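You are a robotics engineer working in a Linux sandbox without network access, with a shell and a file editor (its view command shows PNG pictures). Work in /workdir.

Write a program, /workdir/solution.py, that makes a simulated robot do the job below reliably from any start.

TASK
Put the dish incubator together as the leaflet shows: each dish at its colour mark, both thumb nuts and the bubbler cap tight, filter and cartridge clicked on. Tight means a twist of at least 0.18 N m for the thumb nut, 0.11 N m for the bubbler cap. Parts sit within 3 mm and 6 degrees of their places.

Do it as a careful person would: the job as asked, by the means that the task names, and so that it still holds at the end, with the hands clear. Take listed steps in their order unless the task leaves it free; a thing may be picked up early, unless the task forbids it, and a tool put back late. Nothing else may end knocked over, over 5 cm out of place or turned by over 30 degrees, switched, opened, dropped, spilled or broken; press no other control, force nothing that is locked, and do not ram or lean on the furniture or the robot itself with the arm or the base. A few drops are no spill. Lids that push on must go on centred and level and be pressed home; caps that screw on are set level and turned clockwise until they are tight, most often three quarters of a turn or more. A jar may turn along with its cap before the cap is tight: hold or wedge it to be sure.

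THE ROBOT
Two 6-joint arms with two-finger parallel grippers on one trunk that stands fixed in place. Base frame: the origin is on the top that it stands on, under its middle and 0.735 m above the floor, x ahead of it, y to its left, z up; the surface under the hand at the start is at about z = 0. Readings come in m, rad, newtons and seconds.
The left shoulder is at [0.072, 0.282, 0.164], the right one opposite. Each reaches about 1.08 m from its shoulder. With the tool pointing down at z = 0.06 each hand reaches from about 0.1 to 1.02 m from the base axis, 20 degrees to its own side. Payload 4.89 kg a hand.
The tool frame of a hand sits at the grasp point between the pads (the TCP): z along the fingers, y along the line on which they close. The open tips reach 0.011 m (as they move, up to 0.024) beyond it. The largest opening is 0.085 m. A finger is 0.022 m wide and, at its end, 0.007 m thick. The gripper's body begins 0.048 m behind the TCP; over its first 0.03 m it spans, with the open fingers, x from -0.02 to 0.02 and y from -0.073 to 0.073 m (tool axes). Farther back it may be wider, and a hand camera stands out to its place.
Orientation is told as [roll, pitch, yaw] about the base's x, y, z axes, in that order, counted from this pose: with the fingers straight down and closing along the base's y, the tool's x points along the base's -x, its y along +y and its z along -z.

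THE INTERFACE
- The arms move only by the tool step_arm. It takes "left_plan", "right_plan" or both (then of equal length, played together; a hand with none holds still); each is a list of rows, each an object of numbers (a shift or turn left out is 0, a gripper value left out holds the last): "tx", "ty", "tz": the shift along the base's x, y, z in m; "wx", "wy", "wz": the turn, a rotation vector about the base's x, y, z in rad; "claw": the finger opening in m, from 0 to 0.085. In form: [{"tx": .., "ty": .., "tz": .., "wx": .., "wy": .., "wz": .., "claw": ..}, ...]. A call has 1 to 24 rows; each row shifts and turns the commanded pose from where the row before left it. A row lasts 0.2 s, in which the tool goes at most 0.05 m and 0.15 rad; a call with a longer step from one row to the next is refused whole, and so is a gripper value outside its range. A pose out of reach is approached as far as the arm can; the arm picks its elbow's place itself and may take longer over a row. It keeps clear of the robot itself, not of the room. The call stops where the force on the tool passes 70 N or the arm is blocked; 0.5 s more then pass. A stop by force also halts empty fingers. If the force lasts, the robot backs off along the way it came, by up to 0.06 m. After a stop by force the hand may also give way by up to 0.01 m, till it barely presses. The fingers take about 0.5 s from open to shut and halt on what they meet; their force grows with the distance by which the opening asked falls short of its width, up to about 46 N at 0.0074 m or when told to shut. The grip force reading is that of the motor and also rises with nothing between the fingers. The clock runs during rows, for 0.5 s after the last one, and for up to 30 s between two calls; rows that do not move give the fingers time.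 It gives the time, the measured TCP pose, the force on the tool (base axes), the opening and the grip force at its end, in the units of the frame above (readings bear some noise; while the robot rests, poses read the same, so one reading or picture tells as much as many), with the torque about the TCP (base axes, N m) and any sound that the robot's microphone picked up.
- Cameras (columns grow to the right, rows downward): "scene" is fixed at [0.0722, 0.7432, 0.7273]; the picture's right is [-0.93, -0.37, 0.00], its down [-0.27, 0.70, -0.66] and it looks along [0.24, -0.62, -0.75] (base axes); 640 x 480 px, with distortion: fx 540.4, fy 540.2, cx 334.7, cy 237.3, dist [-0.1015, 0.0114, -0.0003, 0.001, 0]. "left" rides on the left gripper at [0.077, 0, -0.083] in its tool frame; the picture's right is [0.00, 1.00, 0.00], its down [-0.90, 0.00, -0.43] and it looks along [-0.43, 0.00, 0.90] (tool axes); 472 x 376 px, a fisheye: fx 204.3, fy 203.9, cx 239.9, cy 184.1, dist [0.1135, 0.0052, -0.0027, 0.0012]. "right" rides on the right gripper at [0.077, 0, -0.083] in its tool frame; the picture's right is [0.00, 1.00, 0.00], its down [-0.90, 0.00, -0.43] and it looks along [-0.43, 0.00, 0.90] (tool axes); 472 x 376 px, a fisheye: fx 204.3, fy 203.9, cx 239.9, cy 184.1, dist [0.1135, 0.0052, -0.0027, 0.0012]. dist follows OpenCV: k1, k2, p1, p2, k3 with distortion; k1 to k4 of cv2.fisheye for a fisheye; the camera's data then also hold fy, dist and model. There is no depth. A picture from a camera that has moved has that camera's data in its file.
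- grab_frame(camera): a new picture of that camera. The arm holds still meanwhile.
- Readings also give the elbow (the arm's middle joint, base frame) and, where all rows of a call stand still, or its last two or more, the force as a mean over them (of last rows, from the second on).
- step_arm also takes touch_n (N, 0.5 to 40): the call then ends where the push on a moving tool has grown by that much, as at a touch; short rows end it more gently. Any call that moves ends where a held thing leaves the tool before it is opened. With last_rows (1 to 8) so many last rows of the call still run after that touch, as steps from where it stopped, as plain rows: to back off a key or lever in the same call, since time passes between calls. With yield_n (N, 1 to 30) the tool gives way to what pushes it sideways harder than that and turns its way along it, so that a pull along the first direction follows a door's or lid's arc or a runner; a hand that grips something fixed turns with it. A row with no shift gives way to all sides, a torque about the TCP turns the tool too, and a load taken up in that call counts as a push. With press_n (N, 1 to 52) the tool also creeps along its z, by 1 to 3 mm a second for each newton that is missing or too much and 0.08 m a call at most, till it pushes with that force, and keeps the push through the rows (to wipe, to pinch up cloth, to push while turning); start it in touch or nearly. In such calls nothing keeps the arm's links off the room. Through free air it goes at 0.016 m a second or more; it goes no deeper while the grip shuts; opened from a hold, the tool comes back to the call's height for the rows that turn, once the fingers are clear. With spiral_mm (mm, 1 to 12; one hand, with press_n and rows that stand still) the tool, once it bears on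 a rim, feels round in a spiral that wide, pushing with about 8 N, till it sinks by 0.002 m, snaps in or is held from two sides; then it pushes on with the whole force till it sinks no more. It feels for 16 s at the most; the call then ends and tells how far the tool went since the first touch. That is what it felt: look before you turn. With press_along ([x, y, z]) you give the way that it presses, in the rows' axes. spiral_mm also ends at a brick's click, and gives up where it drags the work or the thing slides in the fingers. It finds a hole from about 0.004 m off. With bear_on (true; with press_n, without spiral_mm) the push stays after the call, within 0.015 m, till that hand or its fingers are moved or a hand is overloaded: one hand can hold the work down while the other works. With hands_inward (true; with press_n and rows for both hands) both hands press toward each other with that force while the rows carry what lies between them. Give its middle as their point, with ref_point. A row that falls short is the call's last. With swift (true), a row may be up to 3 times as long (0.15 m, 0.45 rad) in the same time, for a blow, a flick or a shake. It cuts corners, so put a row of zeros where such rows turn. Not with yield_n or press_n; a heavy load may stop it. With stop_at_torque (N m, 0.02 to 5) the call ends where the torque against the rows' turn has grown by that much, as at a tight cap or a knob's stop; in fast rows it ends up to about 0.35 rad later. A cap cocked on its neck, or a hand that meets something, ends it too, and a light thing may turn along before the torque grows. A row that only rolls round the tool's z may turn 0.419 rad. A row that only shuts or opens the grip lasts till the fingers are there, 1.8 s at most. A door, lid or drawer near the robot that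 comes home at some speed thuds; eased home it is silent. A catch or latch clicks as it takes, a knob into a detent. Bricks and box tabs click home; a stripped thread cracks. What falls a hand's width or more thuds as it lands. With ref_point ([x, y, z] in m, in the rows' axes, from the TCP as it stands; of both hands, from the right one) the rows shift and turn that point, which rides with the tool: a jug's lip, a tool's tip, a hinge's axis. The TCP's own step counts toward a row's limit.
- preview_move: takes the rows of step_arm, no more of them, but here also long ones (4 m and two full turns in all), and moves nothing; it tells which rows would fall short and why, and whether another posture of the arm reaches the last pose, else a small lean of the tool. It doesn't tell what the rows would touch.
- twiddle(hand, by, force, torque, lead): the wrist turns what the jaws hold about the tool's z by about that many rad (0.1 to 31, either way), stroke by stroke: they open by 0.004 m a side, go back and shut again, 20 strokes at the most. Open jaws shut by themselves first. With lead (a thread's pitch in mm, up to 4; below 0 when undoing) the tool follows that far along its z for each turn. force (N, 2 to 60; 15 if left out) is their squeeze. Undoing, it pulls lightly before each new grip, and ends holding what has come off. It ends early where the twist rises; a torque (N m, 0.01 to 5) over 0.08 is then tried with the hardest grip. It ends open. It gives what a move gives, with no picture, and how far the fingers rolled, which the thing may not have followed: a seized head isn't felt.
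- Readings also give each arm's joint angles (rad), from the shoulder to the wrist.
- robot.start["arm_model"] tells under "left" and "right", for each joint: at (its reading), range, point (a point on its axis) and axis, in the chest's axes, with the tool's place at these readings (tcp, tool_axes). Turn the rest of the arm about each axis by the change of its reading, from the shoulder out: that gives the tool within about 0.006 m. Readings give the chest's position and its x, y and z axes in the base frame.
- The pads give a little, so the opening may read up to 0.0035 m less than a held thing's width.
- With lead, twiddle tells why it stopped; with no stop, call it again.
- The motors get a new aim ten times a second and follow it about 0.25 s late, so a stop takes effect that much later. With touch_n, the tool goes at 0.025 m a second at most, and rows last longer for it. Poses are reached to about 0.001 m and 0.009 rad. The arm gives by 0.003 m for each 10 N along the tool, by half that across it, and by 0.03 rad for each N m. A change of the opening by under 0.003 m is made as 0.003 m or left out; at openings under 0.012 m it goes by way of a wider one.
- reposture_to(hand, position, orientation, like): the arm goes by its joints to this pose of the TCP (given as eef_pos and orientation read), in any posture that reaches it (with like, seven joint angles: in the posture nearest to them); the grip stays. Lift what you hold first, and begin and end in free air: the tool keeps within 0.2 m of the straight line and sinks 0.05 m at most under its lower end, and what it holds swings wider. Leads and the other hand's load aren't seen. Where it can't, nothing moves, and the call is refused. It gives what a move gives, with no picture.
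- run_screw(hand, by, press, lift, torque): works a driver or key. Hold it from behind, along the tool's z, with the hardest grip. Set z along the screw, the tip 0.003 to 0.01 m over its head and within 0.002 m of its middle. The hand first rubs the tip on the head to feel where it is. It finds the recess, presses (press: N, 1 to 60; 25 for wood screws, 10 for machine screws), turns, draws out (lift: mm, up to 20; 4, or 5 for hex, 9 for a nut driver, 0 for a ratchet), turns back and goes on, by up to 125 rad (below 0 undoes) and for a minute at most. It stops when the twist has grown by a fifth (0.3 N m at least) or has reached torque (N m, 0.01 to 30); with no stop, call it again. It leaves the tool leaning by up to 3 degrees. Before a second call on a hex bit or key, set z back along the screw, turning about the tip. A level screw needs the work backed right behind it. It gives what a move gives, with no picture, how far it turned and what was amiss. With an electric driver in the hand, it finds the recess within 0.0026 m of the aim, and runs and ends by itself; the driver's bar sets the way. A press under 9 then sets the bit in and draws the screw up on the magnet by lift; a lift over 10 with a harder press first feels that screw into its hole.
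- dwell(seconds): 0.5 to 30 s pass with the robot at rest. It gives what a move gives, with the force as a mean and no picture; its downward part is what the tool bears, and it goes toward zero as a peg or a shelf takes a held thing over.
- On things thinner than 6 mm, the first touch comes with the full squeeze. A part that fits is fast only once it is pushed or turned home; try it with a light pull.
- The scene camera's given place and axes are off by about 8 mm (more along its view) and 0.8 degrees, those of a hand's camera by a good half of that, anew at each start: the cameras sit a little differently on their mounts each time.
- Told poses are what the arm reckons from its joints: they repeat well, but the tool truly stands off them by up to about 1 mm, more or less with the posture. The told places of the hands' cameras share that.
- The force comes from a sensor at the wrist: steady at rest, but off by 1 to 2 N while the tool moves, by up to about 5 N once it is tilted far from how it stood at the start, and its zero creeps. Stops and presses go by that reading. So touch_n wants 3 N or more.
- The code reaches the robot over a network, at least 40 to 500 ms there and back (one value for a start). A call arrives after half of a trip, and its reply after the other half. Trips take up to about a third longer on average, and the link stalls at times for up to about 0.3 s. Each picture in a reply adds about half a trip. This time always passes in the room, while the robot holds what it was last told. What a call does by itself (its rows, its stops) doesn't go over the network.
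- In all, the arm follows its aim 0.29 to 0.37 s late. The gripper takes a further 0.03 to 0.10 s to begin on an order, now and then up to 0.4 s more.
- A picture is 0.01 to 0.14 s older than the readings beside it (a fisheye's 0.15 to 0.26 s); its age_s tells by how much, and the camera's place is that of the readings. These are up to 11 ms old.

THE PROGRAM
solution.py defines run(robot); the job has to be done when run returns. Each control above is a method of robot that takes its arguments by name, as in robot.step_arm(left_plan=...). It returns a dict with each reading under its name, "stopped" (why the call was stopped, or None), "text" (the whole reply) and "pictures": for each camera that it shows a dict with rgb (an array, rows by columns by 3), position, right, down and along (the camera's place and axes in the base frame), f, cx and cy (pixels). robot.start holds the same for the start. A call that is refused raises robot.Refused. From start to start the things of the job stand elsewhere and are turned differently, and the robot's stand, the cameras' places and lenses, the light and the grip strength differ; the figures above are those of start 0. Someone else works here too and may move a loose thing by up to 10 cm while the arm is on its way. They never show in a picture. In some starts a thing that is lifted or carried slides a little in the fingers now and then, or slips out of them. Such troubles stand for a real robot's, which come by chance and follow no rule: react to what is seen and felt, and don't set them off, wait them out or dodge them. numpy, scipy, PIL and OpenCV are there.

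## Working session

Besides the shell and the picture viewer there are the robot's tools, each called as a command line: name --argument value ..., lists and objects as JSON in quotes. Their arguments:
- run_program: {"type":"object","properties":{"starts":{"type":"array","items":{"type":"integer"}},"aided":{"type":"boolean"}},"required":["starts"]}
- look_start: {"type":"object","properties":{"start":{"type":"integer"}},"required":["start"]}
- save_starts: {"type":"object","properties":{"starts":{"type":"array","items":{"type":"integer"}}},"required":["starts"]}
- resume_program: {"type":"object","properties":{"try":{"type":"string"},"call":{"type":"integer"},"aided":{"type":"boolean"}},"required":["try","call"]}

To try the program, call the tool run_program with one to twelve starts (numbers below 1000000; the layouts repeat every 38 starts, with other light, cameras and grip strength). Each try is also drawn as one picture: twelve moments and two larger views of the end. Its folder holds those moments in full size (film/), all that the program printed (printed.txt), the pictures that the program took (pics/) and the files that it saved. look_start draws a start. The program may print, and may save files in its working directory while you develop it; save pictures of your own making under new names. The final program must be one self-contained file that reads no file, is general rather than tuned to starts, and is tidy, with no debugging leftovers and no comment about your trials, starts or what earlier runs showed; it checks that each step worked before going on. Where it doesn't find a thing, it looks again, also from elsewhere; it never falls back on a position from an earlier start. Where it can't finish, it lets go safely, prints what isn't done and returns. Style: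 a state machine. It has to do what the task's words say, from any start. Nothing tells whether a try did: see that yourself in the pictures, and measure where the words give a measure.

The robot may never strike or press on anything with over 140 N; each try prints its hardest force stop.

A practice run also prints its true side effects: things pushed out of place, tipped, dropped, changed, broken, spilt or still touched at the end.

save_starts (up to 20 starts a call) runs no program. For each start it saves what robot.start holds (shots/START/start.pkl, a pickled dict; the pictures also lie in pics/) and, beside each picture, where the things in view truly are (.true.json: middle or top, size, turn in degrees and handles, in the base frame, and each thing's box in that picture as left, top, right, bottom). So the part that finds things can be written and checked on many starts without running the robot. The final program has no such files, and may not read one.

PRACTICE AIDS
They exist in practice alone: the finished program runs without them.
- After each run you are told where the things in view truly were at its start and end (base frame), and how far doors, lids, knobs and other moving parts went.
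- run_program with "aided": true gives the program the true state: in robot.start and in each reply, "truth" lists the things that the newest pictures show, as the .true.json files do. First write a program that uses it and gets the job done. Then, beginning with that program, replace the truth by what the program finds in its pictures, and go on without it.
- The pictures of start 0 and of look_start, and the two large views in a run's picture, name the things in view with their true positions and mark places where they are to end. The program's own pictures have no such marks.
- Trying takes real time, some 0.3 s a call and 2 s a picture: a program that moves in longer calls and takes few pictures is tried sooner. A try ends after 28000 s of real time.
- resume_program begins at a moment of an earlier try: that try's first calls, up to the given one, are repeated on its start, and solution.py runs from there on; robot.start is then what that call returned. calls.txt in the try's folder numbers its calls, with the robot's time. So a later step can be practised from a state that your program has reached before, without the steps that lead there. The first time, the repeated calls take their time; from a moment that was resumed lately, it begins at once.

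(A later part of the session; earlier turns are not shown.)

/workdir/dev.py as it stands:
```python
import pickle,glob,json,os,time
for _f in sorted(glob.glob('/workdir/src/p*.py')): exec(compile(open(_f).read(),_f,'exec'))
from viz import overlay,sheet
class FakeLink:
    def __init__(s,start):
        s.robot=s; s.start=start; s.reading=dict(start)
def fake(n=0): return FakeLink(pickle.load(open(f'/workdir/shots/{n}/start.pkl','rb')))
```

```bash
cd /workdir && cat src/p5_world.py
```

```text
# ---------------------------------------------------------------- the bench, ways over it and grasps

CRUISE, MARGIN, SLACK = 0.09, 0.02, 6 * MM
LEAST_GAP, ROOMY = 1 * MM, 2.2 * MM
LEANS = np.array([0, 15, 30, 45, 60, 75, 90]) * DEG


def distance_to(view, part, pose):
    return length(view.eye - carry(pose, part.shown[0].centre))


class Item:
    """A part of the kit where it was last seen, and the view that showed it there."""

    def __init__(self, part, pose, view=None):
        self.part, self.pose, self.seated = part, pose, False
        self.seen_in(view)

    def seen_in(self, view):
        self.view, self.distance = view, distance_to(view, self.part, self.pose) if view else np.inf

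    @property
    def key(self):
        """The middle of the solid that it is known by."""
        return carry(self.pose, self.part.shown[0].centre)

    @property
    def tipped(self):
        """How far it has fallen over; 0 while it more or less stands."""
        return tilt(self.pose) if tilt(self.pose) > (30 if self.part.can_lie else 60) * DEG else 0

    @property
    def perched(self):
        """Whether it is a flat part that leans on something, so that its tilt is unsure."""
        leans = not self.part.can_lie and not self.tipped and tilt(self.pose) > 2 * DEG
        return leans and self.pose[2, 3] > BOARD_TOP + 2 * MM


@dataclass
class Stance:
    """Where the hand stands to take or leave an item, and how much room it has there."""

    cost: float
    gap: float
    opening: float
    tool: np.ndarray


@dataclass
class Grasp:
    """How an arm takes an item and sets it down. hold is the item's pose in the tool's frame."""

    arm: Arm
    item: Item
    handle: Handle
    hold: np.ndarray
    pick: Stance = None
    place: Stance = None
    aside: bool = False
    in_reach: bool = True
    slid: float = 0.0

    @property
    def margin(self):
        """The room to leave round the load. What is only put aside may hang askew."""
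        return MARGIN + 0.25 * self.item.part.bound * self.aside


class World:
    """All that the arms have to keep clear of."""

    def __init__(self, arms):
        self.arms, self.items = arms, []
        self.bumps = []  # tool poses at which a hand met something
        self.upset = set()  # parts that may have fallen
        self.base = self.bench = None
        self.leaflet_shift = 0.0

    def other(self, arm):
        return self.arms[1 - self.arms.index(arm)]

    def on_base(self, place, height=0.0, yaw=0.0):
        """A pose on the incubator, from a place in mm."""
        return self.base @ rigid((place[0] * MM, place[1] * MM, height), turn(yaw * Z))

    def missing(self):
        """The parts of the kit whose places are not known."""
        parts = list(KIT)
        for item in self.items:
            parts.remove(item.part)
        return parts

    def loose(self, part):
        """The items of this part to be set next: any on the incubator, else the level and well seen ones first."""
        items = [item for item in self.items if item.part is part and not item.seated]
        items = [item for item in items if self.floor(item.key) > BASE_TOP / 2] or items
        return sorted(items, key=lambda item: (tilt(item.pose) > 3 * DEG, item.distance))

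    def tips(self, part):
        """The tilts at which the part may rest on a level face."""
        return np.array([0, *[90] * part.can_lie, *part.falls * (part in self.upset)]) * DEG

    def slants(self, part):
        """The tilts at which the part is looked for: after a fall it may lean on something."""
        return np.r_[self.tips(part), np.array([22, 40] if part in self.upset and not part.can_lie else []) * DEG]

    def tops(self):
        """The level faces that something may rest on, the highest first: height, solid and pose."""
        faces = [(item.part.solids[-1], item.pose) for item in self.items if item.seated and item.part.sides == 2]
        faces += [(HOUSING, self.base), (BOARD, self.bench), (TABLE, self.bench)]
        tops = [(carry(pose, solid.centre)[2] + solid.half[2], solid, pose) for solid, pose in faces]
        return sorted(tops, key=lambda top: -top[0])

    def floor(self, point):
        """The height of the face under this point."""
        return next((height for height, solid, pose in self.tops()
                     if solid.distance(carry(inverse(pose), (*point[:2], height - MM))) <= 6 * MM), 0)

    def obstacles(self, without=None):
        fixed = [(BASE, self.base), *((thing, self.bench) for thing in (BENCH, *FIXTURES))]
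        return fixed + [(item.part, item.pose) for item in self.items if item is not without]

    @property
    def leaflet(self):
        return self.bench @ shifted(LEAFLET_POSE, self.leaflet_shift * Y)

    def surroundings(self):
        return [(LEAFLET, self.leaflet), (WALLS, self.bench), (MAST, np.eye(4))]

    @staticmethod
    def gaps(points, obstacles, radius=0.0, far=0.06):
        """For each obstacle, its distance from the nearest point, up to far."""
        found = np.full(len(obstacles), far)
        radius = np.broadcast_to(radius, len(points))
        for index, (thing, pose) in enumerate(obstacles):
            offset = points - carry(pose, thing.middle)
            near = np.einsum("ij,ij->i", offset, offset) < (thing.bound + radius + far) ** 2
            if near.any():
                found[index] = min(far, (thing.distance(carry(inverse(pose), points[near])) - radius[near]).min())
        return found

    def arm_room(self, arm, tool, points=None):
        """Room, less a margin, from the arm's limits, from itself, the resting arm and the surroundings.

        The margin is smallest at the finger tips.
        """
        inner, outer, room = arm.links(tool)
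        if room < 0:
            return room
        points = carry(tool, hand_points(0.0)) if points is None else points
        hand = np.c_[points, -10 * MM * ramp(length(points - tool[:3, 3]), 0.06, 0.04)][::5]
        other = self.other(arm)
        other_hand = beads(other.rest[:3, 3], carry(other.rest, (0.03, 0, -0.1)), 0.08, 2)
        moving = np.vstack([hand, outer])
        return min(room, gap_between(hand, inner) - 0.03,
                   gap_between(moving, np.vstack([*other.links(other.rest)[:2], other_hand])) - 0.012,
                   self.gaps(moving[:, :3], self.surroundings(), moving[:, 3]).min() - 0.012,
                   self.gaps(outer[:, :3], self.obstacles(), outer[:, 3]).min() - 0.015)

    def is_free(self, arm, tool, opening, load=None, slack=0.0):
        """Whether the hand, and what it carries, is well clear of everything at this pose."""
        points, margin = carry(tool, hand_points(round(opening, 3))), MARGIN
        if load:
            points, margin = np.vstack([points, carry(tool @ load.hold, load.item.part.skin)]), load.margin
        clear = points[:, 2].min() > CRUISE and self.gaps(points, self.obstacles(load and load.item)).min() > margin
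        return clear and self.arm_room(arm, tool, points) >= -slack

    def way_out(self, arm, pose, ahead):
        """The roomiest way forward to this x: from between the arm's foot and the mast, or off a wall."""
        way = [pose]
        while way[-1][0, 3] < ahead:
            options = [shifted(way[-1], np.array([20, aside, 0]) * MM) for aside in (0, -6, 6, -15, 15)]
            way.append(max(options, key=lambda tool: self.arm_room(arm, tool)))
        return way

    def route(self, arm, start, goal, opening, load=None, slack=0.0):
        """The lowest free way that goes straight up, across and straight down; None without one."""
        def free(way, within):
            return all(self.is_free(arm, tool, opening, load, within) for tool in way)

        ceilings = sorted({0.3, max(0.3, start[2, 3], goal[2, 3])})
        for ahead, ceiling, height in itertools.product((-1, 0.24, 0.36), ceilings, np.arange(0.11, 0.42, 0.02)):
            above = [rigid((*pose[:2, 3], np.clip(pose[2, 3], height, max(height, ceiling))), pose[:3, :3])
                     for pose in (start, goal)]
            up, down = line(start, above[0]), line(above[1], goal)
            if free(above, 2 * slack) and all(self.arm_room(arm, tool) > -5 * MM - slack / 2 for tool in up + down):
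                out, back = (self.way_out(arm, pose, ahead) for pose in above)
                across = out[1:] + arm.sweep(out[-1], back[-1]) + back[-2::-1]
                if free(across, slack):
                    return up + across + down
        return None

    def routes(self, arm, goal, opening, load=None):
        """Free ways from where the arm is: direct or with a halt over the board, then with narrower margins."""
        halts = [self.on_base((ahead, -aside * arm.mirror), 0.25)[:3, 3] for ahead in (60, 150) for aside in (150, 0)]
        for slack in (0, SLACK):
            yield self.route(arm, arm.pose, goal, opening, load, slack)
            for point in halts:
                halt = rigid(point, attitude(arm.pan(rigid(point, DOWN))))
                first = self.route(arm, arm.pose, halt, opening, load, slack)
                second = first and self.route(arm, halt, goal, opening, load, slack)
                yield second and first + second

    def vantage(self, arm, point, yaws, heights, asides=(0,)):
        """A way to a pose at which the arm's camera is over this point, or this far aside; None without one."""
        for height, yaw, aside in itertools.product(heights, yaws, asides):
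            axes = attitude(yaw)
            tool = rigid((*(point - axes @ (0.75 * LENS + aside * Y))[:2], height), axes)
            inner = arm.links(tool)[0]
            in_sight = gap_between(beads(carry(tool, LENS), point, 0.02, 8), inner) > 0
            way = in_sight and self.is_free(arm, tool, WIDE_OPEN) and self.route(arm, arm.pose, tool, WIDE_OPEN)
            if way:
                return way
        return None

    def stance(self, grasp, gripping, slack=0.0):
        """How the hand stands round its item at this pose, with the best opening; None without room."""
        arm, width, tool = grasp.arm, grasp.handle.width, gripping @ inverse(grasp.hold)
        shut, others = carry(tool, hand_points(width)), self.obstacles(grasp.item)
        if arm.links(tool)[2] < -3 * slack or self.gaps(shut, others, far=0.01).min() < LEAST_GAP - slack:
            return None
        room = min(self.arm_room(arm, shifted(tool, rise * Z), shut + rise * Z) for rise in (0, HOVER, 2 * HOVER))
        if room < -3 * slack:
            return None
        roll = abs(wrap(yaw_and_lean(tool)[0] - arm.pan(tool)))
        bumps = sum(np.allclose(tool, bump, atol=(0.2, 0.2, 0.2, 5 * MM)) for bump in self.bumps)
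        awkward, options = 0.3 * np.exp(-room / 0.01) + 0.03 * roll + abs(tool[2, 1]) + 2 * bumps, []
        for play in (10 * MM, 6.5 * MM, 4 * MM, 2.5 * MM):
            opening = round(min(width + 2 * play, WIDE_OPEN), 3)
            points = carry(tool, hand_points(opening))
            points = points[points[:, 2] < 0.17]
            column = np.vstack([points + rise * Z for rise in (0, 0.012, 0.025, 0.045)])
            gaps = self.gaps(column, [*others, (grasp.item.part, gripping)], far=0.02)
            if gaps.min() > LEAST_GAP - slack:
                cost = np.exp(-gaps / (4 * MM)).sum() + awkward
                options.append(Stance(cost, LEAST_GAP if bumps else gaps.min(), opening, tool))
            if gaps[:-1].min() > 2 * MM + play:
                break
        return min(options, key=lambda option: option.cost, default=None)

    def best_stance(self, grasp, pose, most_lean=78 * DEG):
        """Of the turns about the item's axis that look alike, the one at which the hand stands best."""
        count, options = grasp.item.part.sides or 18, []
        if count > 4 and tilt(pose) > 10 * DEG:
            pose = rigid(pose[:3, 3], level_across(pose[:3, 2]))
        for angle in np.arange(count) * 2 * np.pi / count:
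            gripping = pose @ rigid(rotation=turn(angle * Z))
            tool = gripping @ inverse(grasp.hold)
            if abs(tool[2, 1]) < 0.3 and angle_between(tool[:3, 2], -Z) < most_lean:
                options.append(self.stance(grasp, gripping))
        return min(filter(None, options), key=lambda option: option.cost, default=None)

    def picks(self, item, handle, arms, size, slide):
        """The grasps by which the item can be lifted, with the hand leaning off its axis by this much."""
        for arm, lean in itertools.product(arms, {size, -size}):
            grasp = Grasp(arm, item, handle, handle.hold(lean, item.tipped, slide))
            grasp.pick = self.best_stance(grasp, item.pose, (53 if item.tipped else 62) * DEG)
            if grasp.pick:
                yield grasp

    def grasps(self, item, goal, arms):
        """Ways to take the item and set it upright at goal: the roomy and upright ones first."""
        def cost(grasp):
            return grasp.pick.cost + grasp.place.cost + 0.3 * arms.index(grasp.arm)

        tipped, tight = item.tipped, []
        slides = (0, 5 * MM, 9 * MM, -5 * MM) if tipped else (0, 2 * MM)
        for slide, size in itertools.product(slides, sorted(LEANS, key=lambda size: max(size, abs(tipped - size)))):
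            found = []
            for grasp in self.picks(item, item.part.handle, arms, size, slide):
                grasp.place = self.best_stance(grasp, goal)
                if grasp.place:
                    (found if min(grasp.pick.gap, grasp.place.gap) > ROOMY else tight).append(grasp)
            yield from sorted(found, key=cost)
        yield from sorted(tight, key=cost)

    def detours(self, item, goal, arms):
        """Ways to move the item to a free spot; with a goal, to one from which it can be taken there.

        An item that is upside down is first turned onto its side.
        """
        part = item.part
        handles = [part.handle, *(part.spares if 0 < item.tipped < UPTURNED or not part.can_lie else ())]
        picks = [grasp for handle in handles for size, slide in handle.variants(item.tipped)
                 for grasp in self.picks(item, handle, arms, size, slide)]
        picks.sort(key=lambda grasp: (grasp.pick.gap < ROOMY, grasp.pick.cost + 2 * grasp.pick.tool[2, 2]))
        if item.tipped > UPTURNED:
            picks, goal = [grasp for grasp in picks if grasp.hold[2, 2] < -np.cos(item.tipped - 25 * DEG)], None
        return self.asides(item, picks, goal) if picks else ()

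    def asides(self, item, picks, goal):
        """The best of these grasps that are within reach, each time with a free spot as the place."""
        lies, near = item.pose, item.key if goal is None else (item.key + goal[:3, 3]) / 2
        for spot in itertools.islice(self.spots(item, near), 120):
            for grasp in [grasp for grasp in picks if grasp.in_reach][:8]:
                grasp.place, grasp.aside = self.best_stance(grasp, spot, 62 * DEG), True
                if grasp.place:
                    item.pose = spot
                    onward = goal is None or any(each.pick.gap > ROOMY for each in self.grasps(item, goal, self.arms))
                    item.pose = lies
                    if onward:
                        yield grasp
                    break

    def clearings(self, item, goal, arms):
        """Ways to move a loose neighbour that keeps the hands off the item."""
        items = self.items
        for other in items:
            if other is not item and not other.seated and length(other.key - item.key) < 0.16:
                self.items = [each for each in items if each is not other]
                helps = any(self.grasps(item, goal, arms))
                self.items = items
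                if helps:
                    yield from self.detours(other, None, arms)

    def ways(self, items, goal, arms):
        """All grasps that get one of these items nearer to goal, the direct ones first."""
        for plan, item in itertools.product((self.grasps, self.detours, self.clearings), items):
            if not (item.perched and plan == self.grasps):
                yield from plan(item, goal, arms)

    def spots(self, item, near):
        """Poses in which the item could rest, clear of all else, on the board or the table."""
        part, others = item.part, self.obstacles(item)[:1] + self.obstacles(item)[2:] + self.surroundings()
        yaws = () if part is CAP else (0, 90) if part.sides == 2 else (0,)
        rotations = [self.base[:3, :3] @ turn(yaw * DEG * Z) for yaw in yaws]
        if part is CAP or item.tipped:
            tip = (60 if part in (NUT, FILTER) else 90) * DEG  # on their rims they could fall either way
            rotations += [turn(yaw * DEG * Z) @ turn(tip * X) for yaw in range(0, 360, 45)]
        grid = itertools.product(np.arange(-200, 201, 40) * MM, np.arange(-480, 481, 40) * MM, [0])
        for point in sorted(carry(self.bench, list(grid)), key=lambda point: length(point - near)):
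            for rotation in rotations:
                skin = (part.skin - part.middle) @ rotation.T + point
                floors = {self.floor(corner) for corner in skin[::9] + 0.5 * (skin[::9] - point)}
                if len(floors) == 1 and point[0] > 0.15 and length((point - item.key)[:2]) > 0.05:
                    rise = (max(floors) + 1 * MM - skin[:, 2].min()) * Z
                    if self.gaps(skin + rise, others).min() > 0.035:
                        yield rigid(point + rise - rotation @ part.middle, rotation)
```

```bash
cd /workdir && cat log.py lg.sh mkresume.py; grep -n "cap" runs/038_start162/log.txt | cut -c1-260 | tail -50
```

```text
# ======== dev logging only
import pickle, time, re
np.set_printoptions(precision=1, suppress=True, linewidth=200)
NAMES={'dish plate':PLATE,'chamber cover':COVER,'thumb nut':NUT,'humidifier bottle':BOTTLE,'bubbler cap':CAP,'gas filter':FILTER,'carbon cartridge':CARTRIDGE,**{c+' culture dish':DISHES[c] for c in COLOURS}}
_print=print; _log=open('log.txt','w')
def print(*a):
    _print(*a,file=_log,flush=True)
    if re.match(r'[a-z ]+: |Not|All|real|FINAL',str(a[0])) and not str(a[0]).startswith(' '): _print(*a)
class D: seen=[]; n=0; truth=None; job=None; calls=0; state=''; saved=0; t0=time.time()
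MOST_TROUBLES=7
def save_state(j):
    w=j.world; its=w.items
    pickle.dump(dict(calls=D.calls,n=D.n,base=w.base,bench=w.bench,shift=w.leaflet_shift,marks=j.eyes.marks,arm=j.arm.side,
        cams=[(a.camera.error,a.camera.white) for a in j.arms],model=j.link.robot.start['arm_model'],
        items=[(i.part.name,i.pose,i.seated) for i in its],steps=[(its.index(s.item) if s.item else None,s.done,s.turns) for s in j.steps]),open('s%03d.pkl'%D.calls,'wb'))
def vs_truth(part,pose):
    best=None
    for t in D.truth or []:
        if NAMES.get(t['name']) is part:
            d=carry(pose,Z*t['size'][2]/2)-np.array(t['centre'])
            if best is None or length(d)<length(best[0]): best=(d,t)
    if best is None: return '-'
    d,t=best
    yaw=wrap(heading(pose)-t['yaw']*DEG,np.pi/2)/DEG if part.sides and t['tilt']<45 else 0
    return 'err%s tilt %d/%d yaw %.0f'%(d/MM,round(tilt(pose)/DEG),t['tilt'],yaw)
def base_vs_truth(w):
    for t in D.truth or []:
        if 'base' in t['name']: return 'base%s'%((carry(w.base,(0,-.002,0))-t['centre'])[:2]/MM)
    return ''
_call=Link.call
def call(self,control,**a):
    r=_call(self,control,**a); D.calls+=1
    if control=='grab_frame':
        D.truth=r.get('truth'); D.seen=D.seen+(D.truth or [])
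    elif control=='preview_move':
        if 'fall short' in r['text']:
            t=re.sub(r'\s+',' ',r['text']); t=t[t.find('fall short'):][:330]
            if t!=getattr(D,'pv',''): print('     preview',len([*a.values()][0]),t)
            D.pv=t
    else:
        extra=[re.sub('; the commanded pose.*','',l)[:150] for l in r['text'].split('\n') if not l.startswith(('left','right','chest','t:','truth','hardest','stops so','strokes','head pan'))]
        extra=[l for l in extra if 'changed by as much' not in l]
        if extra: print('     .',control,extra,'z %.1f'%(D.job.arm.pose[2,3]/MM))
    return r
Link.call=call
_fol=Arm.follow
def follow(self,way):
    try: return _fol(self,way)
    except Trouble:
        print('     follow miss',(self.pose-way[-1])[:3,3]/MM,'at',self.pose[:3,3]/MM,yaw_and_lean(self.pose)[0]/DEG,self.link.reading['text'][:900].replace('\n',' ; ')); raise
Arm.follow=follow
_low=Arm.lower
def lower(self,goal):
    try: return _low(self,goal)
    except Trouble:
        print('     lower stop',(self.pose-goal)[:3,3]/MM,self.read('contact_force'),self.read('ft_torque')*100); raise
Arm.lower=lower
_pic=Arm.picture
def picture(self,other):
    v=_pic(self,other); j=D.job; w=j.world; v.n=D.n
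    pic=dict(v.picture); pic['rgb']=cv2.imencode('.png',pic['rgb'])[1]
    parts=[*dict.fromkeys(KIT)]
    pickle.dump(dict(pic=pic,truth=D.truth,tool=v.tool,opening=self.opening,side=self.side,label=D.state,body=v.body,error=self.camera.error,white=self.camera.white,
        base=w.base,bench=w.bench,shift=w.leaflet_shift,marks=j.eyes.marks,items=[(i.part.name,i.pose,i.seated,i.distance,getattr(i.view,'n',None)) for i in w.items],
        part=j.step and j.step.part.name,hold=j.grasp and j.grasp.hold),open('v%03d.pkl'%D.n,'wb')); D.n+=1
    return v
Arm.picture=picture
def logged(name):
    f=getattr(Job,name)
    def g(self):
        D.job=self; D.state=name; t=time.process_time(); n=D.n
        if name=='choose' and D.calls!=D.saved: D.saved=D.calls; save_state(self)
        try: return f(self)
        finally:
            s,gr,x=self.step,self.grasp,''
            if name=='survey': x='missing %s %s cam %s'%([p.name for p in self.world.missing()],self.eyes.marks,[(a.camera.error[:3]/MM) for a in self.arms])
            if name=='plan' and gr: x='%s lean %.0f/%.0f gap %.1f/%.1f aside %s'%(gr.arm.side,*(length(yaw_and_lean(p.tool)[1])/DEG for p in (gr.pick,gr.place)),gr.pick.gap/MM,gr.place.gap/MM,gr.aside)
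            if name=='approach': x=vs_truth(s.part,gr.item.pose)
            if name=='grip': x='w %.1f'%(gr.arm.opening/MM)
            if name=='deliver': x='hold %s %s'%(vs_truth(s.part,gr.arm.pose@gr.hold),base_vs_truth(self.world))
            if name!='choose': print('%-8s %-11s c%d v%d t%.0f r%.0f cpu%.1f'%(name,s and s.part.name,D.calls,n,self.link.reading['t'],time.time()-D.t0,time.process_time()-t),x)
    setattr(Job,name,g)
for _n in 'survey choose seek inspect plan review approach grip deliver seat put_aside check screw click recover give_up finish'.split(): logged(_n)
_st=Eyes.settle
def settle(self,item,view,sigma,*a):
    p=item.pose; q,m=self.judge(item.part,p,[view],self.screens(item),sigma); r=_st(self,item,view,sigma,*a)
    print('     settle %s m %.2f d%s a%.1f'%(item.part.name,m,(q-p)[:3,3]/MM,item.part.apart(q,p)[1]/DEG),vs_truth(item.part,q),base_vs_truth(self.world)); return r
Eyes.settle=settle
_feel=Arm.feel
def feel(self,goal,force=4,step=1.2*MM):
    r=_feel(self,goal,force,step)
    if D.state=='seat' and force==4: print('     feel',r,(self.pose-D.job.grasp.place.tool)[:3,3]/MM,'F',self.read('contact_force'))
    return r
Arm.feel=feel
_run=run
def run(robot):
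    t=time.time(); _run(robot); print('real %.0f s, calls %d, pictures %d'%(time.time()-t,D.calls,D.n))
def verdict():
    j=D.job; T={}
    if D.truth is None or not j.steps: return
    for t in D.seen+j.link.call('grab_frame',camera='scene')['truth']: T[t['name'],tuple(np.round(np.array(t['centre'])/.03))]=t
    T=list(T.values())
    b=[t for t in D.seen if 'base' in t['name']][-1:]
    if not b: return
    R=turn(Z*heading(j.world.base)); p=np.array(b[0]['centre'])+R@(0,.002,0); p[2]=.048; j.world.base=rigid(p,R); out=[]
    for s in j.steps:
        D.truth=T; r=vs_truth(s.part,s.nominal(j.world)); print('     final',s.part.name,r)
#!/bin/bash
# lg.sh RUN FROMPATTERN [N]
sed -n "/$2/,\$p" /workdir/runs/$1*/log.txt | sed -E 's/ +/ /g; s/ cpu0\.[0-9]//; s/ yaw 0//; s/the (left|right) tool went since the first touch/went/; s/fingers rolled/rolled/' | head -${3:-200} | cut -c1-${4:-200}
"""mkresume.py RUN CALL -> resume.py (dev): makes survey load the state saved at that call"""
import sys,glob,base64
d=glob.glob('/workdir/runs/%s*'%sys.argv[1])[0]; b=base64.b64encode(open(d+'/s%03d.pkl'%int(sys.argv[2]),'rb').read())
open('/workdir/resume.py','w').write('''
import base64
_S=pickle.loads(base64.b64decode(%r))
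def _survey(j):
    w=j.world; S=_S; D.job=j; D.calls=S['calls']; D.n=S['n']; w.base,w.bench,w.leaflet_shift,j.eyes.marks=S['base'],S['bench'],S['shift'],S['marks']
    for a,(e,wh) in zip(j.arms,S['cams']):
        a.camera.error,a.camera.white=e,wh
        if a.side==S['arm']: j.arm=a
    for name,pose,seated in S['items']:
        it=Item({p.name:p for p in KIT}[name],pose); it.seated=seated; w.items.append(it)
    j.steps=leaflet_steps(S['marks'])
    for s,(i,done,turns) in zip(j.steps,S['steps']): s.item=None if i is None else w.items[i]; s.done=done; s.turns=turns
    return j.choose
Job.survey=_survey
_run2=run
def run(robot):
    if 'arm_model' not in robot.start: robot.start['arm_model']=_S['model']
    _run2(robot)
'''%b)
133:inspect  bubbler cap c311 v57 t951 r2190 cpu0.8 
134:bubbler cap: it is no longer where it was seen
135:recover  bubbler cap c311 v58 t951 r2190 cpu0.0 
136:seek     bubbler cap c314 v58 t955 r2196 cpu0.5 
137:inspect  bubbler cap c317 v59 t958 r2202 cpu1.2 
138:plan     bubbler cap c319 v60 t958 r2208 cpu1.4 right lean 30/25 gap 4.0/6.9 aside True
139:approach bubbler cap c322 v60 t965 r2214 cpu0.8 err[ 0.1  0.4 -0.1] tilt 145/145 yaw 0
140:grip     bubbler cap c325 v61 t972 r2225 cpu0.0 w 34.0
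141:put_aside bubbler cap c330 v61 t989 r2258 cpu0.1 
142:inspect  bubbler cap c334 v61 t995 r2266 cpu0.6 
143:plan     bubbler cap c336 v62 t995 r2267 cpu0.3 right lean 15/75 gap 5.7/10.0 aside False
144:approach bubbler cap c339 v62 t1002 r2276 cpu0.9 err[-0.2  0.  -0. ] tilt 90/90 yaw 0
145:grip     bubbler cap c342 v63 t1010 r2287 cpu0.0 w 34.4
147:deliver  bubbler cap c345 v63 t1018 r2305 cpu0.2 hold err[ 0.2  0.7 -0.5] tilt 0/3 yaw 0 base[3.9 1.4]
152:seat     bubbler cap c359 v64 t1062 r2439 cpu0.1 
153:     settle bubbler cap m 0.51 d[5.7 1.5 0. ] a0.0 err[ 1.7  2.6 -2.5] tilt 0/17 yaw 0 base[-0.1  0.7]
154:     settle bubbler cap m 0.04 d[ 4.2  1.6 -0. ] a0.0 err[ 0.3  2.7 -2.5] tilt 0/17 yaw 0 base[-0.1  0.7]
155:     settle bubbler cap m -0.11 d[ 0.1  1.2 -0. ] a0.0 err[-4.5  1.7 -2.5] tilt 0/17 yaw 0 base[-0.4  0.3]
156:check    bubbler cap c370 v64 t1083 r2467 cpu0.7 
157:bubbler cap: it does not sit right
158:recover  bubbler cap c370 v67 t1083 r2467 cpu0.0 
159:inspect  bubbler cap c375 v67 t1092 r2478 cpu0.3 
160:bubbler cap: it is no longer where it was seen
161:recover  bubbler cap c375 v68 t1092 r2478 cpu0.0 
162:seek     bubbler cap c384 v68 t1104 r2501 cpu3.0 
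163:inspect  bubbler cap c387 v71 t1109 r2508 cpu0.3 
164:bubbler cap: it is no longer where it was seen
165:recover  bubbler cap c387 v72 t1109 r2508 cpu0.0 
166:seek     bubbler cap c391 v72 t1117 r2519 cpu0.7 
167:inspect  bubbler cap c394 v73 t1120 r2524 cpu0.2 
168:bubbler cap: it is no longer where it was seen
169:recover  bubbler cap c394 v74 t1120 r2524 cpu0.0 
170:seek     bubbler cap c401 v74 t1132 r2541 cpu1.5 
171:inspect  bubbler cap c404 v76 t1135 r2546 cpu0.2 
172:bubbler cap: it is no longer where it was seen
173:recover  bubbler cap c404 v77 t1135 r2546 cpu0.0 
174:seek     bubbler cap c409 v77 t1146 r2561 cpu0.7 
175:inspect  bubbler cap c412 v78 t1150 r2566 cpu0.1 
176:bubbler cap: it is no longer where it was seen
177:give_up  bubbler cap c412 v79 t1150 r2566 cpu0.0 
178:Not done: bubbler cap, gas filter, cartridge
179:finish   bubbler cap c413 v79 t1156 r2573 cpu0.0 
```

```bash
cd /workdir && sed -n 112,157p runs/038_start162/log.txt | cut -c1-250; cat rv.py | head -60; python3 rv.py 038_start162 63 64 65 67
```

```text
check    thumb nut   c262 v50 t699 r1592 cpu0.3 
     . twiddle ['fingers rolled: 9.425'] z 118.3
     . twiddle ['fingers rolled: 9.425'] z 117.4
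     . twiddle ['fingers rolled: 9.425'] z 114.9
     . twiddle ['fingers rolled: 9.425'] z 114.3
     . twiddle ['fingers rolled: 0.0', 'stopped: the twist at the wrist rose to the torque asked for'] z 114.2
screw    thumb nut   c277 v51 t889 r2072 cpu0.3 
inspect  bottle      c281 v51 t893 r2082 cpu2.4 
plan     bottle      c283 v52 t893 r2086 cpu0.2 right lean 0/0 gap 9.9/9.9 aside False
approach bottle      c286 v52 t901 r2095 cpu3.0 err[-0.7  1.  -0. ] tilt 0/0 yaw 6
bottle: it lies otherwise than it seemed
recover  bottle      c286 v53 t901 r2095 cpu0.0 
inspect  bottle      c290 v53 t910 r2110 cpu2.1 
plan     bottle      c292 v54 t910 r2114 cpu0.2 right lean 0/0 gap 9.9/9.9 aside False
approach bottle      c295 v54 t919 r2123 cpu2.1 err[-0.8  1.  -0. ] tilt 0/0 yaw 4
grip     bottle      c298 v55 t927 r2136 cpu0.0 w 34.0
deliver  bottle      c300 v55 t930 r2145 cpu0.1 hold err[ 0.3 -0.   1.3] tilt 0/0 yaw 0 base[-0.5  0.6]
     feel True [-0.2  0.6  0.9] F [-0.8 -0.3  0.9]
seat     bottle      c306 v56 t945 r2179 cpu0.0 
     settle bottle m 0.68 d[-0.9  0.7 -0. ] a1.1 err[-1.5  0.5  0. ] tilt 0/0 yaw 1 base[-0.8  0.4]
check    bottle      c307 v56 t945 r2180 cpu0.1 
inspect  bubbler cap c311 v57 t951 r2190 cpu0.8 
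bubbler cap: it is no longer where it was seen
recover  bubbler cap c311 v58 t951 r2190 cpu0.0 
seek     bubbler cap c314 v58 t955 r2196 cpu0.5 
inspect  bubbler cap c317 v59 t958 r2202 cpu1.2 
plan     bubbler cap c319 v60 t958 r2208 cpu1.4 right lean 30/25 gap 4.0/6.9 aside True
approach bubbler cap c322 v60 t965 r2214 cpu0.8 err[ 0.1  0.4 -0.1] tilt 145/145 yaw 0
grip     bubbler cap c325 v61 t972 r2225 cpu0.0 w 34.0
put_aside bubbler cap c330 v61 t989 r2258 cpu0.1 
inspect  bubbler cap c334 v61 t995 r2266 cpu0.6 
plan     bubbler cap c336 v62 t995 r2267 cpu0.3 right lean 15/75 gap 5.7/10.0 aside False
approach bubbler cap c339 v62 t1002 r2276 cpu0.9 err[-0.2  0.  -0. ] tilt 90/90 yaw 0
grip     bubbler cap c342 v63 t1010 r2287 cpu0.0 w 34.4
     settle bottle m 0.56 d[-1.7  0.4  0. ] a0.3 err[1.9 1.5 0. ] tilt 0/0 yaw 1 base[3.9 1.4]
deliver  bubbler cap c345 v63 t1018 r2305 cpu0.2 hold err[ 0.2  0.7 -0.5] tilt 0/3 yaw 0 base[3.9 1.4]
     feel True [0.1 0.1 4.4] F [-0.4  0.8 -2.1]
     . step_arm ['the right tool went since the first touch: [-0.0047, -0.0046, -0.0014]'] z 126.8
     feel True [1.2 1.  5.8] F [-1.   0.2 -2.8]
     feel True [1.7 0.5 3.7] F [-0.6  0.3 -1.9]
seat     bubbler cap c359 v64 t1062 r2439 cpu0.1 
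     settle bubbler cap m 0.51 d[5.7 1.5 0. ] a0.0 err[ 1.7  2.6 -2.5] tilt 0/17 yaw 0 base[-0.1  0.7]
     settle bubbler cap m 0.04 d[ 4.2  1.6 -0. ] a0.0 err[ 0.3  2.7 -2.5] tilt 0/17 yaw 0 base[-0.1  0.7]
     settle bubbler cap m -0.11 d[ 0.1  1.2 -0. ] a0.0 err[-4.5  1.7 -2.5] tilt 0/17 yaw 0 base[-0.4  0.3]
check    bubbler cap c370 v64 t1083 r2467 cpu0.7 
bubbler cap: it does not sit right
from dev import *
exec(open('/workdir/truthworld.py').read())
np.set_printoptions(precision=1,suppress=True,linewidth=200)
BYNAME={p.name:p for p in KIT}
def rd(r): return glob.glob('/workdir/runs/%s*'%r)[0] if not r.startswith('/') else r
def getview(r,n):
    x=pickle.load(open(rd(r)+'/v%03d.pkl'%n,'rb')); pic=dict(x['pic']); pic['rgb']=cv2.imdecode(pic['rgb'],1)
    c=Camera(); c.error=x['error']; c.white=x['white']; v=View(pic,c,x['tool'],x['opening'],x['body']); v.x=x; v.n=n; v.truth=x['truth']; v.label=x['label']
    return v
def state(r,n):
    """view n and the world as it was just before it"""
    v=getview(r,n); x=v.x; L=fake(0); w=World([Arm(L,'left'),Arm(L,'right')]); w.base,w.bench,w.leaflet_shift=x['base'],x['bench'],x['shift']
    for a in w.arms: L.reading[a.side+'_eef_pos']=a.rest[:3,3]
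    e=Eyes(w); e.marks=x['marks']
    for name,pose,seated,dist,vn in x['items']:
        it=Item(BYNAME[name],pose); it.seated=seated; it.distance=dist
        if vn is not None and dist<NEAR: it.view=getview(r,vn)
        w.items.append(it)
    return v,w,e
def full(v): return np.clip(225*np.maximum(v.image[:,:,::-1],0)**0.8,0,255).astype(np.uint8)[::-1,::-1].copy()
def show(r,ns,cols=3,items=True,out='/workdir/view/a.png'):
    ims=[]
    for n in ns:
        v=getview(r,n); im=cv2.resize(full(v)[::-1,::-1].copy(),None,fx=1.3,fy=1.3,interpolation=cv2.INTER_CUBIC)
        try: its=getview(r,n+1).x['items']
        except Exception: its=v.x['items']
        for name,pose,seated,dist,vn in its if items else []:
            eye=carry(inverse(pose),v.eye)
            for s in BYNAME[name].shown:
                for p in v.project(carry(pose,s.edges(eye)[::2,:3])):
                    if np.abs(p).max()<2000: cv2.circle(im,tuple(int(c) for c in (p+.5)*1.3),0,(255,0,255),-1)
        im=im[::-1,::-1].copy(); cv2.putText(im,'%d %s %s'%(n,v.label,v.x['part']),(5,20),0,.6,(0,0,255),2); ims.append(im)
    while len(ims)%cols: ims.append(ims[0]*0)
    cv2.imwrite(out,np.vstack([np.hstack(ims[i:i+cols]) for i in range(0,len(ims),cols)]))
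def vs(part,pose,T):
    best=None
    for t in T or []:
        if NAMES.get(t['name']) is part:
            d=carry(pose,Z*t['size'][2]/2)-np.array(t['centre'])
            if best is None or length(d)<length(best[0]): best=(d,t)
    if best is None: return '-'
    return 'err%s tilt %d/%d'%(best[0]/MM,round(tilt(pose)/DEG),best[1]['tilt'])
if __name__=='__main__':
    import sys; show(sys.argv[1],[int(a) for a in sys.argv[2:]],cols=min(3,len(sys.argv)-2),items=not os.environ.get('RAW'))
```

```bash
cd /workdir && cat src/p2_models.py src/p4_arms.py
```

```text
UPTURNED = 120 * DEG


class Thing:
    """Solids that belong together, in a frame at the middle of their underside."""

    def __init__(self, solids):
        self.solids = solids
        self.middle = np.mean([solid.centre for solid in solids], axis=0)
        self.bound = max(length(np.abs(solid.centre - self.middle) + solid.half) for solid in solids)

    def distance(self, points):
        return np.min([solid.distance(points) for solid in self.solids], axis=0)


class Handle:
    """Where a part is taken, given in mm.

    width: its size between the fingers. height: where they take it when it stands, and bite: how
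    far their tips go past that. lying: height and bite for when it lies, if it can.
    along: how far from its middle they take it.
    """

    def __init__(self, width, height, bite, lying=(), along=0, fragile=False):
        self.width, self.height, self.bite, self.along = width * MM, height * MM, bite * MM, along * MM
        self.lying = [size * MM for size in lying]
        self.shut = self.width - 4 * MM if fragile else 0.0

    def hold(self, lean=0.0, tipped=0.0, slide=0.0):
        """The part's pose in the frame of a tool that takes it across its x, leaning off its axis.

        Slanted pads take a standing part near their lower corners.
        """
        if self.lying and 0 < tipped < 160 * DEG:
            height, bite = self.lying
            slant, side = abs(tipped - abs(lean)), 0
        else:
            height, bite = self.height, self.bite
            slant, side = abs(wrap(lean, np.pi)), np.clip(14 * np.sin(wrap(lean, np.pi)), -7, 7) * MM
        depth = np.clip((bite - (PAD_HALF_WIDTH - abs(side)) * np.sin(slant)) / np.cos(slant), 0, 14 * MM)
        axes = turn(lean * X) @ np.array([Y, X, -Z]).T
        return inverse(rigid((0, self.along, height + slide) + axes @ (side, 0, depth - tip_reach(self.width)), axes))

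    def variants(self, tipped):
        """The leans and slides at which a part that is tipped by this angle may be lifted."""
        if tipped:
            return itertools.product(tipped + np.arange(-45, 46, 15) * DEG, np.array([0, 5, -2.5, -5]) * MM)
        return itertools.product(np.arange(0, 61, 15) * DEG, (0, 2 * MM))


class Ends(Handle):
    """Two faces across the axis of a lying part, as a handle. The bite counts from that axis."""

    def __init__(self, bottom, top, bite):
        super().__init__(top - bottom, (bottom + top) / 2, bite)

    def hold(self, lean=0.0, tipped=0.0, slide=0.0):
        way = np.copysign(1, lean)
        axes = np.array([-way * X, way * Z, Y]).T
        return inverse(rigid(self.height * Z + (self.bite - tip_reach(self.width)) * Y, axes))

    def variants(self, tipped):
        return [(90 * DEG, 0)]


class Part(Thing):
    """A loose part of the kit. Its first solid is the one that is looked for in pictures.

    sides: how many turns about its axis look alike (0: round). heart: the paint at its middle.
    spares: further handles, by which it can be moved aside. falls: further tilts, in
    degrees, at which it may come to rest after a fall. underside: what it shows upside down.
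    """

    def __init__(self, name, solids, handle, sides=0, unseen=(), heart=None, spares=(), falls=(), underside=()):
        super().__init__([*solids, *unseen])
        self.name, self.shown, self.handle, self.spares, self.sides = name, solids, handle, spares, sides
        self.heart, self.can_lie = heart or solids[0].paint, bool(handle.lying)
        self.falls, self.underside = falls, underside or solids
        self.skins = {solid: solid.skin(max(4 * MM, solid.half.max() / 6)) for solid in [*self.solids, *underside]}
        self.skin = np.vstack([self.skins[solid][0] for solid in self.solids])

    def looks(self, pose):
        """The solids by which the part is known at this pose."""
        return self.underside if tilt(pose) > UPTURNED else self.shown

    def likest(self, pose, model):
        """Of the poses in which the part looks as it does at pose, the nearest to model."""
        between = inverse(pose) @ model
        twist = np.arctan2(between[1, 0] - between[0, 1], between[0, 0] + between[1, 1])
        if self.sides:
            twist -= wrap(twist, 2 * np.pi / self.sides)
        return pose @ rigid(rotation=turn(twist * Z))

    def apart(self, first, second):
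        """The distance and the angle between two poses of the part."""
        first, key = self.likest(first, second), self.shown[0].centre
        return length(carry(first, key) - carry(second, key)), length(rotvec(first[:3, :3] @ second[:3, :3].T))


COLOURS = ("red", "green", "blue", "yellow")
PLATE = Part("dish plate", [Solid("yellow", (28, 52), 0, 13, holes=[(18.6, 26, 1), (18.6, -26, 1)], sheen=0.72)],
             Handle(56, 7, 4.5), sides=2, spares=[Handle(56, 7, 4.5, along=along) for along in (22, 42)])
DISHES = {colour: Part(colour + " dish", [Solid(colour, 18, 7, 14, holes=[(11, 0, 1)])],
                       Handle(37, 10.5, 4, fragile=True), unseen=[Solid("glass", 17.5, 0, 7)], heart="glass",
                       falls=(90, 180), underside=[Solid("pink", 17.3, 0, 3, sheen=0.7)])
          for colour in COLOURS}
COVER = Part("cover", [Solid("blue", (5.2, 25.2), 38, 57.6, sheen=0.5)],
             Handle(12, 49, 6.5), sides=2, unseen=[Solid("glass", (62, 81), 0, 38)])
NUT = Part("thumb nut", [Solid("black", 12.7, 4, 14, holes=[(3, 0, 1)], sheen=0.26), Solid("black", 7, 0, 4)],
           Handle(25.4, 9, 5, lying=(8, 9.7)))
BOTTLE = Part("bottle", [Solid("white", 12, 54, 68, holes=[(8, 0, 1)]), Solid("glass", (17.1, 17.1), 0, 53.5),
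                         Solid("water", (15.2, 15.2), 2.5, 34.5)],
              Handle(34, 42, 10, lying=(38, 14)), sides=4, spares=[Handle(34, 18, 10, lying=(18, 14)), Ends(0, 68, 11)])
CAP = Part("bubbler cap", [Solid("blue", 17, 35, 53), Solid("white", 4, 53, 63), Solid("white", 2.8, 0, 35)],
           Handle(34, 44, 7, lying=(44, 14)), falls=(145,),
           spares=[Handle(5.6, 19, 8, lying=(19, 8)), Ends(0, 63, 11), Ends(35, 53, -6)],
           underside=[Solid("blue", 17, 35, 53, holes=[(13, 0, -1)]), Solid("white", 2.8, 0, 35)])
FILTER = Part("gas filter", [Solid("yellow", 15, 12, 20), Solid("white", 3, 20, 32)],
              Handle(30, 16, 6, lying=(16, 9)), unseen=[Solid("white", 7, 0, 12)], falls=(54, 130),
              underside=[Solid("yellow", 15, 12, 20), Solid("white", 6.5, 0, 12)])
CARTRIDGE = Part("cartridge", [Solid("black", 12.9, 12, 50), Solid("green", 12.8, 50, 58),
                               Solid("white", 13, 0, 12, holes=[(4.3, 0, -1)])],
                 Handle(26, 45, 12, lying=(41, 10)),
                 spares=[Handle(26, 20, 12, lying=(20, 10)), Ends(0, 58, 9), Ends(0, 58, -2)])
KIT = [PLATE, PLATE, *DISHES.values(), COVER, NUT, NUT, BOTTLE, CAP, FILTER, CARTRIDGE]

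# The incubator's frame lies on its top face: x toward the leaflet, y to the left. Sizes in mm.
BOARD_TOP, BASE_TOP = 8 * MM, 48 * MM
TUBE_PLAY = 3 * MM  # under the tube of a cap that hangs in the holder
PLATE_PLACES = [(0, 93), (0, 7)]
MARK_PLACES = [(69, 93), (69, 7), (-69, 93), (-69, 7)]
STUD_PLACES = [(44, 50), (-44, 50)]
SOCKET_PLACE, NIPPLE_PLACE, HOLDER_PLACE = (30, -92), (-40, -100), (132, -322)
WELL_OFFSET, WELL_FLOOR = 26, 9
MAT = Solid("mat", (63.9, 82.9), -0.02, 0, (0, 50))
RING = Solid("white", 13.6, -0.02, 0, NIPPLE_PLACE)
BOARD = Solid("board", (155, 380), -48, -40, (72, -2))
HOUSING = Solid("white", (76, 140), -40, -0.1, (0, -2))
HOLDER = Solid("white", 16, -40, -2, HOLDER_PLACE, holes=[(4, 0, 1)])
SOCKET = Solid("white", (22.5, 22.5), 0, 18, SOCKET_PLACE)
STUDS = [Solid("white", 3, 0, 54, place) for place in STUD_PLACES]
PINS = [Solid("white", 4, -40, -31, place) for place in [(100, -257), (33, -324), (-33, -324)]]
TABLE = Solid("white", (2000, 2000), -148, -48)
BENCH = Thing([TABLE, BOARD])
WALLS = Thing([Solid("white", (50, 2000), -50, 1500, (516, 0)), Solid("white", (2000, 50), -50, 1500, (0, -732))])
NIPPLE = Solid("white", 4, 0, 10, NIPPLE_PLACE)
BRACKETS = [Solid("white", (7, 7), 0, 6, (x, middle + y)) for _, middle in PLATE_PLACES
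            for x, y in itertools.product((-49, 49), (-25, 25))]
BASE = Thing([HOUSING, SOCKET, NIPPLE, *STUDS, *BRACKETS])
FIXTURES = [Thing([HOLDER]), Thing(PINS)]
LEAFLET = Thing([Solid("white", (30, 212), 0, 300, (30, 0))])
LEAFLET_POSE = rigid((245 * MM, 0, -BASE_TOP), turn(27 * DEG * Y))
MAST = Thing([Solid("black", 50, 0, 60), Solid("black", 36, 60, 85), Solid("black", (72, 28), 82, 108, (-30, 0)),
              Solid("black", 22, 108, 900, (-6, 0))])


# ---------------------------------------------------------------- the hand

WIDE_OPEN = 0.085
DOWN = np.diag([-1.0, 1.0, -1.0])
LENS = np.array([0.077, 0, -0.083])
PAD_HALF_WIDTH = 11 * MM
WRIST_SOLIDS = [Solid("hand", 39, -145, -85), Solid("hand", (19, 18), -113, -76, (82, 0)),
                Solid("hand", (20, 8), -122, -96, (52, 0)), Solid("hand", (15, 20), -114, -76, (-44, 0))]


def tip_reach(opening):
    """How far the finger tips stand beyond the TCP."""
    return np.sqrt(0.0575 ** 2 - (opening / 2 - 0.0056) ** 2) - 0.033


def finger_solids(opening):
    half, tip = opening / 2 / MM, tip_reach(opening) / MM
    solids = [Solid("hand", (20, max(63, half + 31)), -100, min(-48, tip - 62))]
    for side in (-1, 1):
        solids += [Solid("hand", (11.5, 4), tip - 40, tip, (0, side * (half + 4))),
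                   Solid("hand", (14, 9), tip - 48, tip - 36, (0, side * (half + 9))),
                   Solid("hand", (19, 16), tip - 64, tip - 45, (0, side * (half + 15)))]
    return solids


@functools.lru_cache(maxsize=None)
def hand_points(opening):
    """Points on the hand's surface, in the tool's frame."""
    solids = finger_solids(opening) + WRIST_SOLIDS
    points = [solid.skin(np.clip(solid.half.min(), 6 * MM, 12 * MM))[0] for solid in solids]
    corners = np.array(list(itertools.product((-1, 1), repeat=3)))
    return np.vstack(points + [solid.centre + corners * solid.half for solid in solids if not solid.round])


def attitude(yaw, lean=np.zeros(3)):
    """The tool pointing down, turned by yaw and then leaned by a level rotation vector."""
    return turn(lean) @ turn(yaw * Z) @ DOWN


def yaw_and_lean(tool):
    lean = shortest_turn(-Z, tool[:3, 2])
    return heading(turn(-lean) @ tool[:3, :3] @ DOWN), lean


# ---------------------------------------------------------------- the arms

MOST_ROWS = 24
HOVER = 0.06


class Trouble(Exception):
    """A step did not go as it should; it may be tried again."""


def beads(start, end, radius, count):
    """A link as a row of spheres: x, y, z and radius."""
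    return np.c_[np.linspace(start, end, count), np.full(count, radius)]


def gap_between(first, second):
    return (length(first[:, None, :3] - second[None, :, :3]) - first[:, 3:] - second[:, 3]).min()


def line(start, goal, step=0.045):
    """Poses one row apart on the straight way from start to goal, without start."""
    shift, swing = goal[:3, 3] - start[:3, 3], rotvec(goal[:3, :3] @ start[:3, :3].T)
    count = int(max(length(shift) / step, length(swing) / 0.14)) + 1
    return [rigid(start[:3, 3] + share * shift, turn(share * swing) @ start[:3, :3])
            for share in np.arange(1, count + 1) / count]


def rows_through(poses):
    steps = [np.r_[after[:3, 3] - before[:3, 3], rotvec(after[:3, :3] @ before[:3, :3].T)]
             for before, after in zip(poses, poses[1:])]
    return [dict(zip(("tx", "ty", "tz", "wx", "wy", "wz"), step.tolist())) for step in steps]


class Link:
    """The robot and its latest readings."""

    def __init__(self, robot):
        self.robot, self.reading, self.sounds = robot, dict(robot.start), ""

    def call(self, control, **arguments):
        try:
            reply = getattr(self.robot, control)(**arguments)
        except self.robot.Refused as refusal:
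            raise Trouble(f"{control} was refused: {refusal}") from refusal
        self.reading.update(reply)
        self.sounds += str(reply.get("heard", ""))
        return reply


class Arm:
    """One arm: its geometry, its readings and its moves."""

    UPPER, FORE, SIDESTEP, WRIST, HAND = 0.425, 0.392, 0.134, 0.1, 0.242
    ROLL_LIMIT, ELBOW_ROOM, GIVE = 2.85, 0.31, 0.3 * MM

    def __init__(self, link, side):
        self.link, self.side = link, side
        self.mirror = -1 if side == "left" else 1
        self.shoulder = np.add(link.robot.start["arm_model"][side]["point"][0], link.reading["chest position"])
        self.camera = Camera()
        self.rest = rigid(self.shoulder + (0.27, 0.2 * self.mirror, 0.456), DOWN)

    @property
    def pose(self):
        rotation = Rotation.from_euler("xyz", self.read("orientation")).as_matrix()
        return rigid(self.read("eef_pos"), rotation @ DOWN)

    @property
    def opening(self):
        return float(self.read("grip_width"))

    def read(self, name):
        return np.array(self.link.reading[f"{self.side}_{name}"])

    def pan(self, tool):
        """The direction of the arm's plane."""
        wrist = tool[:3, 3] - self.HAND * tool[:3, 2] - self.shoulder
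        offset = np.arcsin(min(1, self.SIDESTEP / length(wrist[:2])))
        return np.arctan2(wrist[1], wrist[0]) - self.mirror * offset

    def links(self, tool):
        """Spheres that cover the arm's inner and outer links, and the room left to its limits."""
        pan, along = self.pan(tool), tool[:3, 2]
        out = np.array([np.cos(pan), np.sin(pan), 0])
        across = np.cross(Z, out)
        inward = self.mirror * across
        wrist = tool[:3, 3] - self.HAND * along
        offset = np.cross(along, across)
        knuckle = wrist - self.WRIST * unit(offset)
        span = np.array([(knuckle - self.shoulder) @ out, knuckle[2] - self.shoulder[2]])
        reach = length(span)
        cosine = (self.UPPER ** 2 + reach ** 2 - self.FORE ** 2) / (2 * self.UPPER * reach)
        rise = np.arctan2(span[1], span[0]) + np.arccos(np.clip(cosine, -1, 1))
        elbow = self.shoulder + self.UPPER * (np.cos(rise) * out + np.sin(rise) * Z)
        step = self.SIDESTEP * inward
        inner = np.vstack([beads(self.shoulder * (1, 1, 0), self.shoulder, 0.065, 4),
                           beads(self.shoulder, self.shoulder + 1.1 * step, 0.06, 4),
                           beads(self.shoulder + step, elbow + step, 0.052, 11)])
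        outer = np.vstack([beads(elbow + step, elbow, 0.065, 3), beads(elbow, knuckle - step, 0.048, 10),
                           beads(knuckle - step, knuckle - step / 2, 0.066, 2), beads(knuckle, wrist, 0.052, 3),
                           beads(wrist - 0.015 * along, wrist + 0.12 * along, 0.044, 4)])
        roll = angle_between(tool[:3, 0], -unit(offset))
        room = min(reach - 0.157, 0.8 - reach, span[0] - 0.02, length(offset) - 0.4, (self.ROLL_LIMIT - roll) / 4,
                   (0.75 - unit(offset)[2]) / 4)
        return inner, outer, room

    def sweep(self, start, goal, elbow_room=ELBOW_ROOM):
        """A way across that stays clear of the arm's own foot and keeps the wrist's roll in range."""
        def angles(tool):
            yaw, lean = yaw_and_lean(tool)
            return np.r_[self.pan(tool) + wrap(yaw - self.pan(tool)), lean]

        def pushed_out(position):
            offset = (position - self.shoulder) * (1, 1, 0)
            return position + unit(offset) * max(0, elbow_room - length(offset))

        first, last = angles(start), angles(goal)
        here, there = pushed_out(start[:3, 3]), pushed_out(goal[:3, 3])
        count = int(max(length(there - here) / 0.04, length(last - first) / 0.13)) + 1
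        corners = [start]
        for share in np.arange(count + 1) / count:
            between = first + share * (last - first)
            corners.append(rigid(pushed_out(here + share * (there - here)), attitude(between[0], between[1:])))
        corners.append(goal)
        return [pose for before, after in zip(corners, corners[1:]) if not np.allclose(before, after)
                for pose in line(before, after)]

    def reaches(self, way):
        """Ask the robot whether it can follow this way."""
        poses = [self.pose, *way]
        picks = np.unique(np.linspace(0, len(way), MOST_ROWS + 1).round().astype(int))
        reply = self.link.call("preview_move", **{self.side + "_plan": rows_through([poses[i] for i in picks])})
        return "fall short" not in reply["text"]

    def step(self, rows, **options):
        """Play rows. Returns why they were stopped, if they were."""
        for first in range(0, len(rows), MOST_ROWS):
            plan = {self.side + "_plan": rows[first:first + MOST_ROWS]}
            stopped = self.link.call("step_arm", **plan, **options)["stopped"]
            if stopped:
                return stopped
        return None

    def follow(self, way):
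        """Go through free air, and make sure that the way's end was reached."""
        goal = way[-1]
        for _ in range(3):
            stopped = self.step(rows_through([self.pose, *way]) + [{}])
            miss = length(self.pose[:3, 3] - goal[:3, 3])
            if stopped or miss > 20 * MM:
                break
            if miss < 1.5 * MM:
                return
            way = line(self.pose, goal)
        if stopped or miss > 4 * MM:
            raise Trouble(f"the {self.side} hand did not get where it was sent: {stopped or 'out of reach'}")

    def move(self, goal, step=0.045):
        self.follow(line(self.pose, goal, step))

    def shift_to(self, position):
        self.move(rigid(position, self.pose[:3, :3]))

    def feel(self, goal, force=4, step=1.2 * MM):
        """Creep toward goal. Returns whether something was touched on the way."""
        return self.step(rows_through([self.pose, *line(self.pose, goal, step)]), touch_n=force) is not None

    def lower(self, goal):
        """Come down between things, and stop at any touch."""
        if self.feel(goal, 6, 4 * MM):
            raise Trouble(f"the {self.side} hand met something on its way down")
        if length((self.pose - goal)[:3, 3]) > 2.5 * MM:
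            raise Trouble(f"the {self.side} hand did not get all the way down")

    def rise(self, height=HOVER):
        self.move(shifted(self.pose, height * Z), 0.025)

    def press(self, force, rows, **options):
        self.step([{}] * rows, press_n=force, press_along=[0, 0, -1], **options)

    def ease_off(self):
        """Take away the push that a press leaves behind."""
        push = self.read("contact_force")[2]
        if push > 6:
            self.feel(shifted(self.pose, push * self.GIVE * Z), step=0.5 * MM)

    def set_fingers(self, opening):
        if abs(opening - self.opening) > 1.5 * MM:
            self.step([{"claw": float(np.clip(opening, 0, WIDE_OPEN))}, {}, {}])

    def holds(self, handle, within=2.5 * MM):
        return abs(self.opening - handle.width) < within

    def picture(self, other):
        picture = self.link.call("grab_frame", camera=self.side)["pictures"][self.side]
        body = np.vstack([self.links(self.pose)[0], *other.links(other.pose)[:2]])
        return View(picture, self.camera, self.pose, self.opening, body)
```

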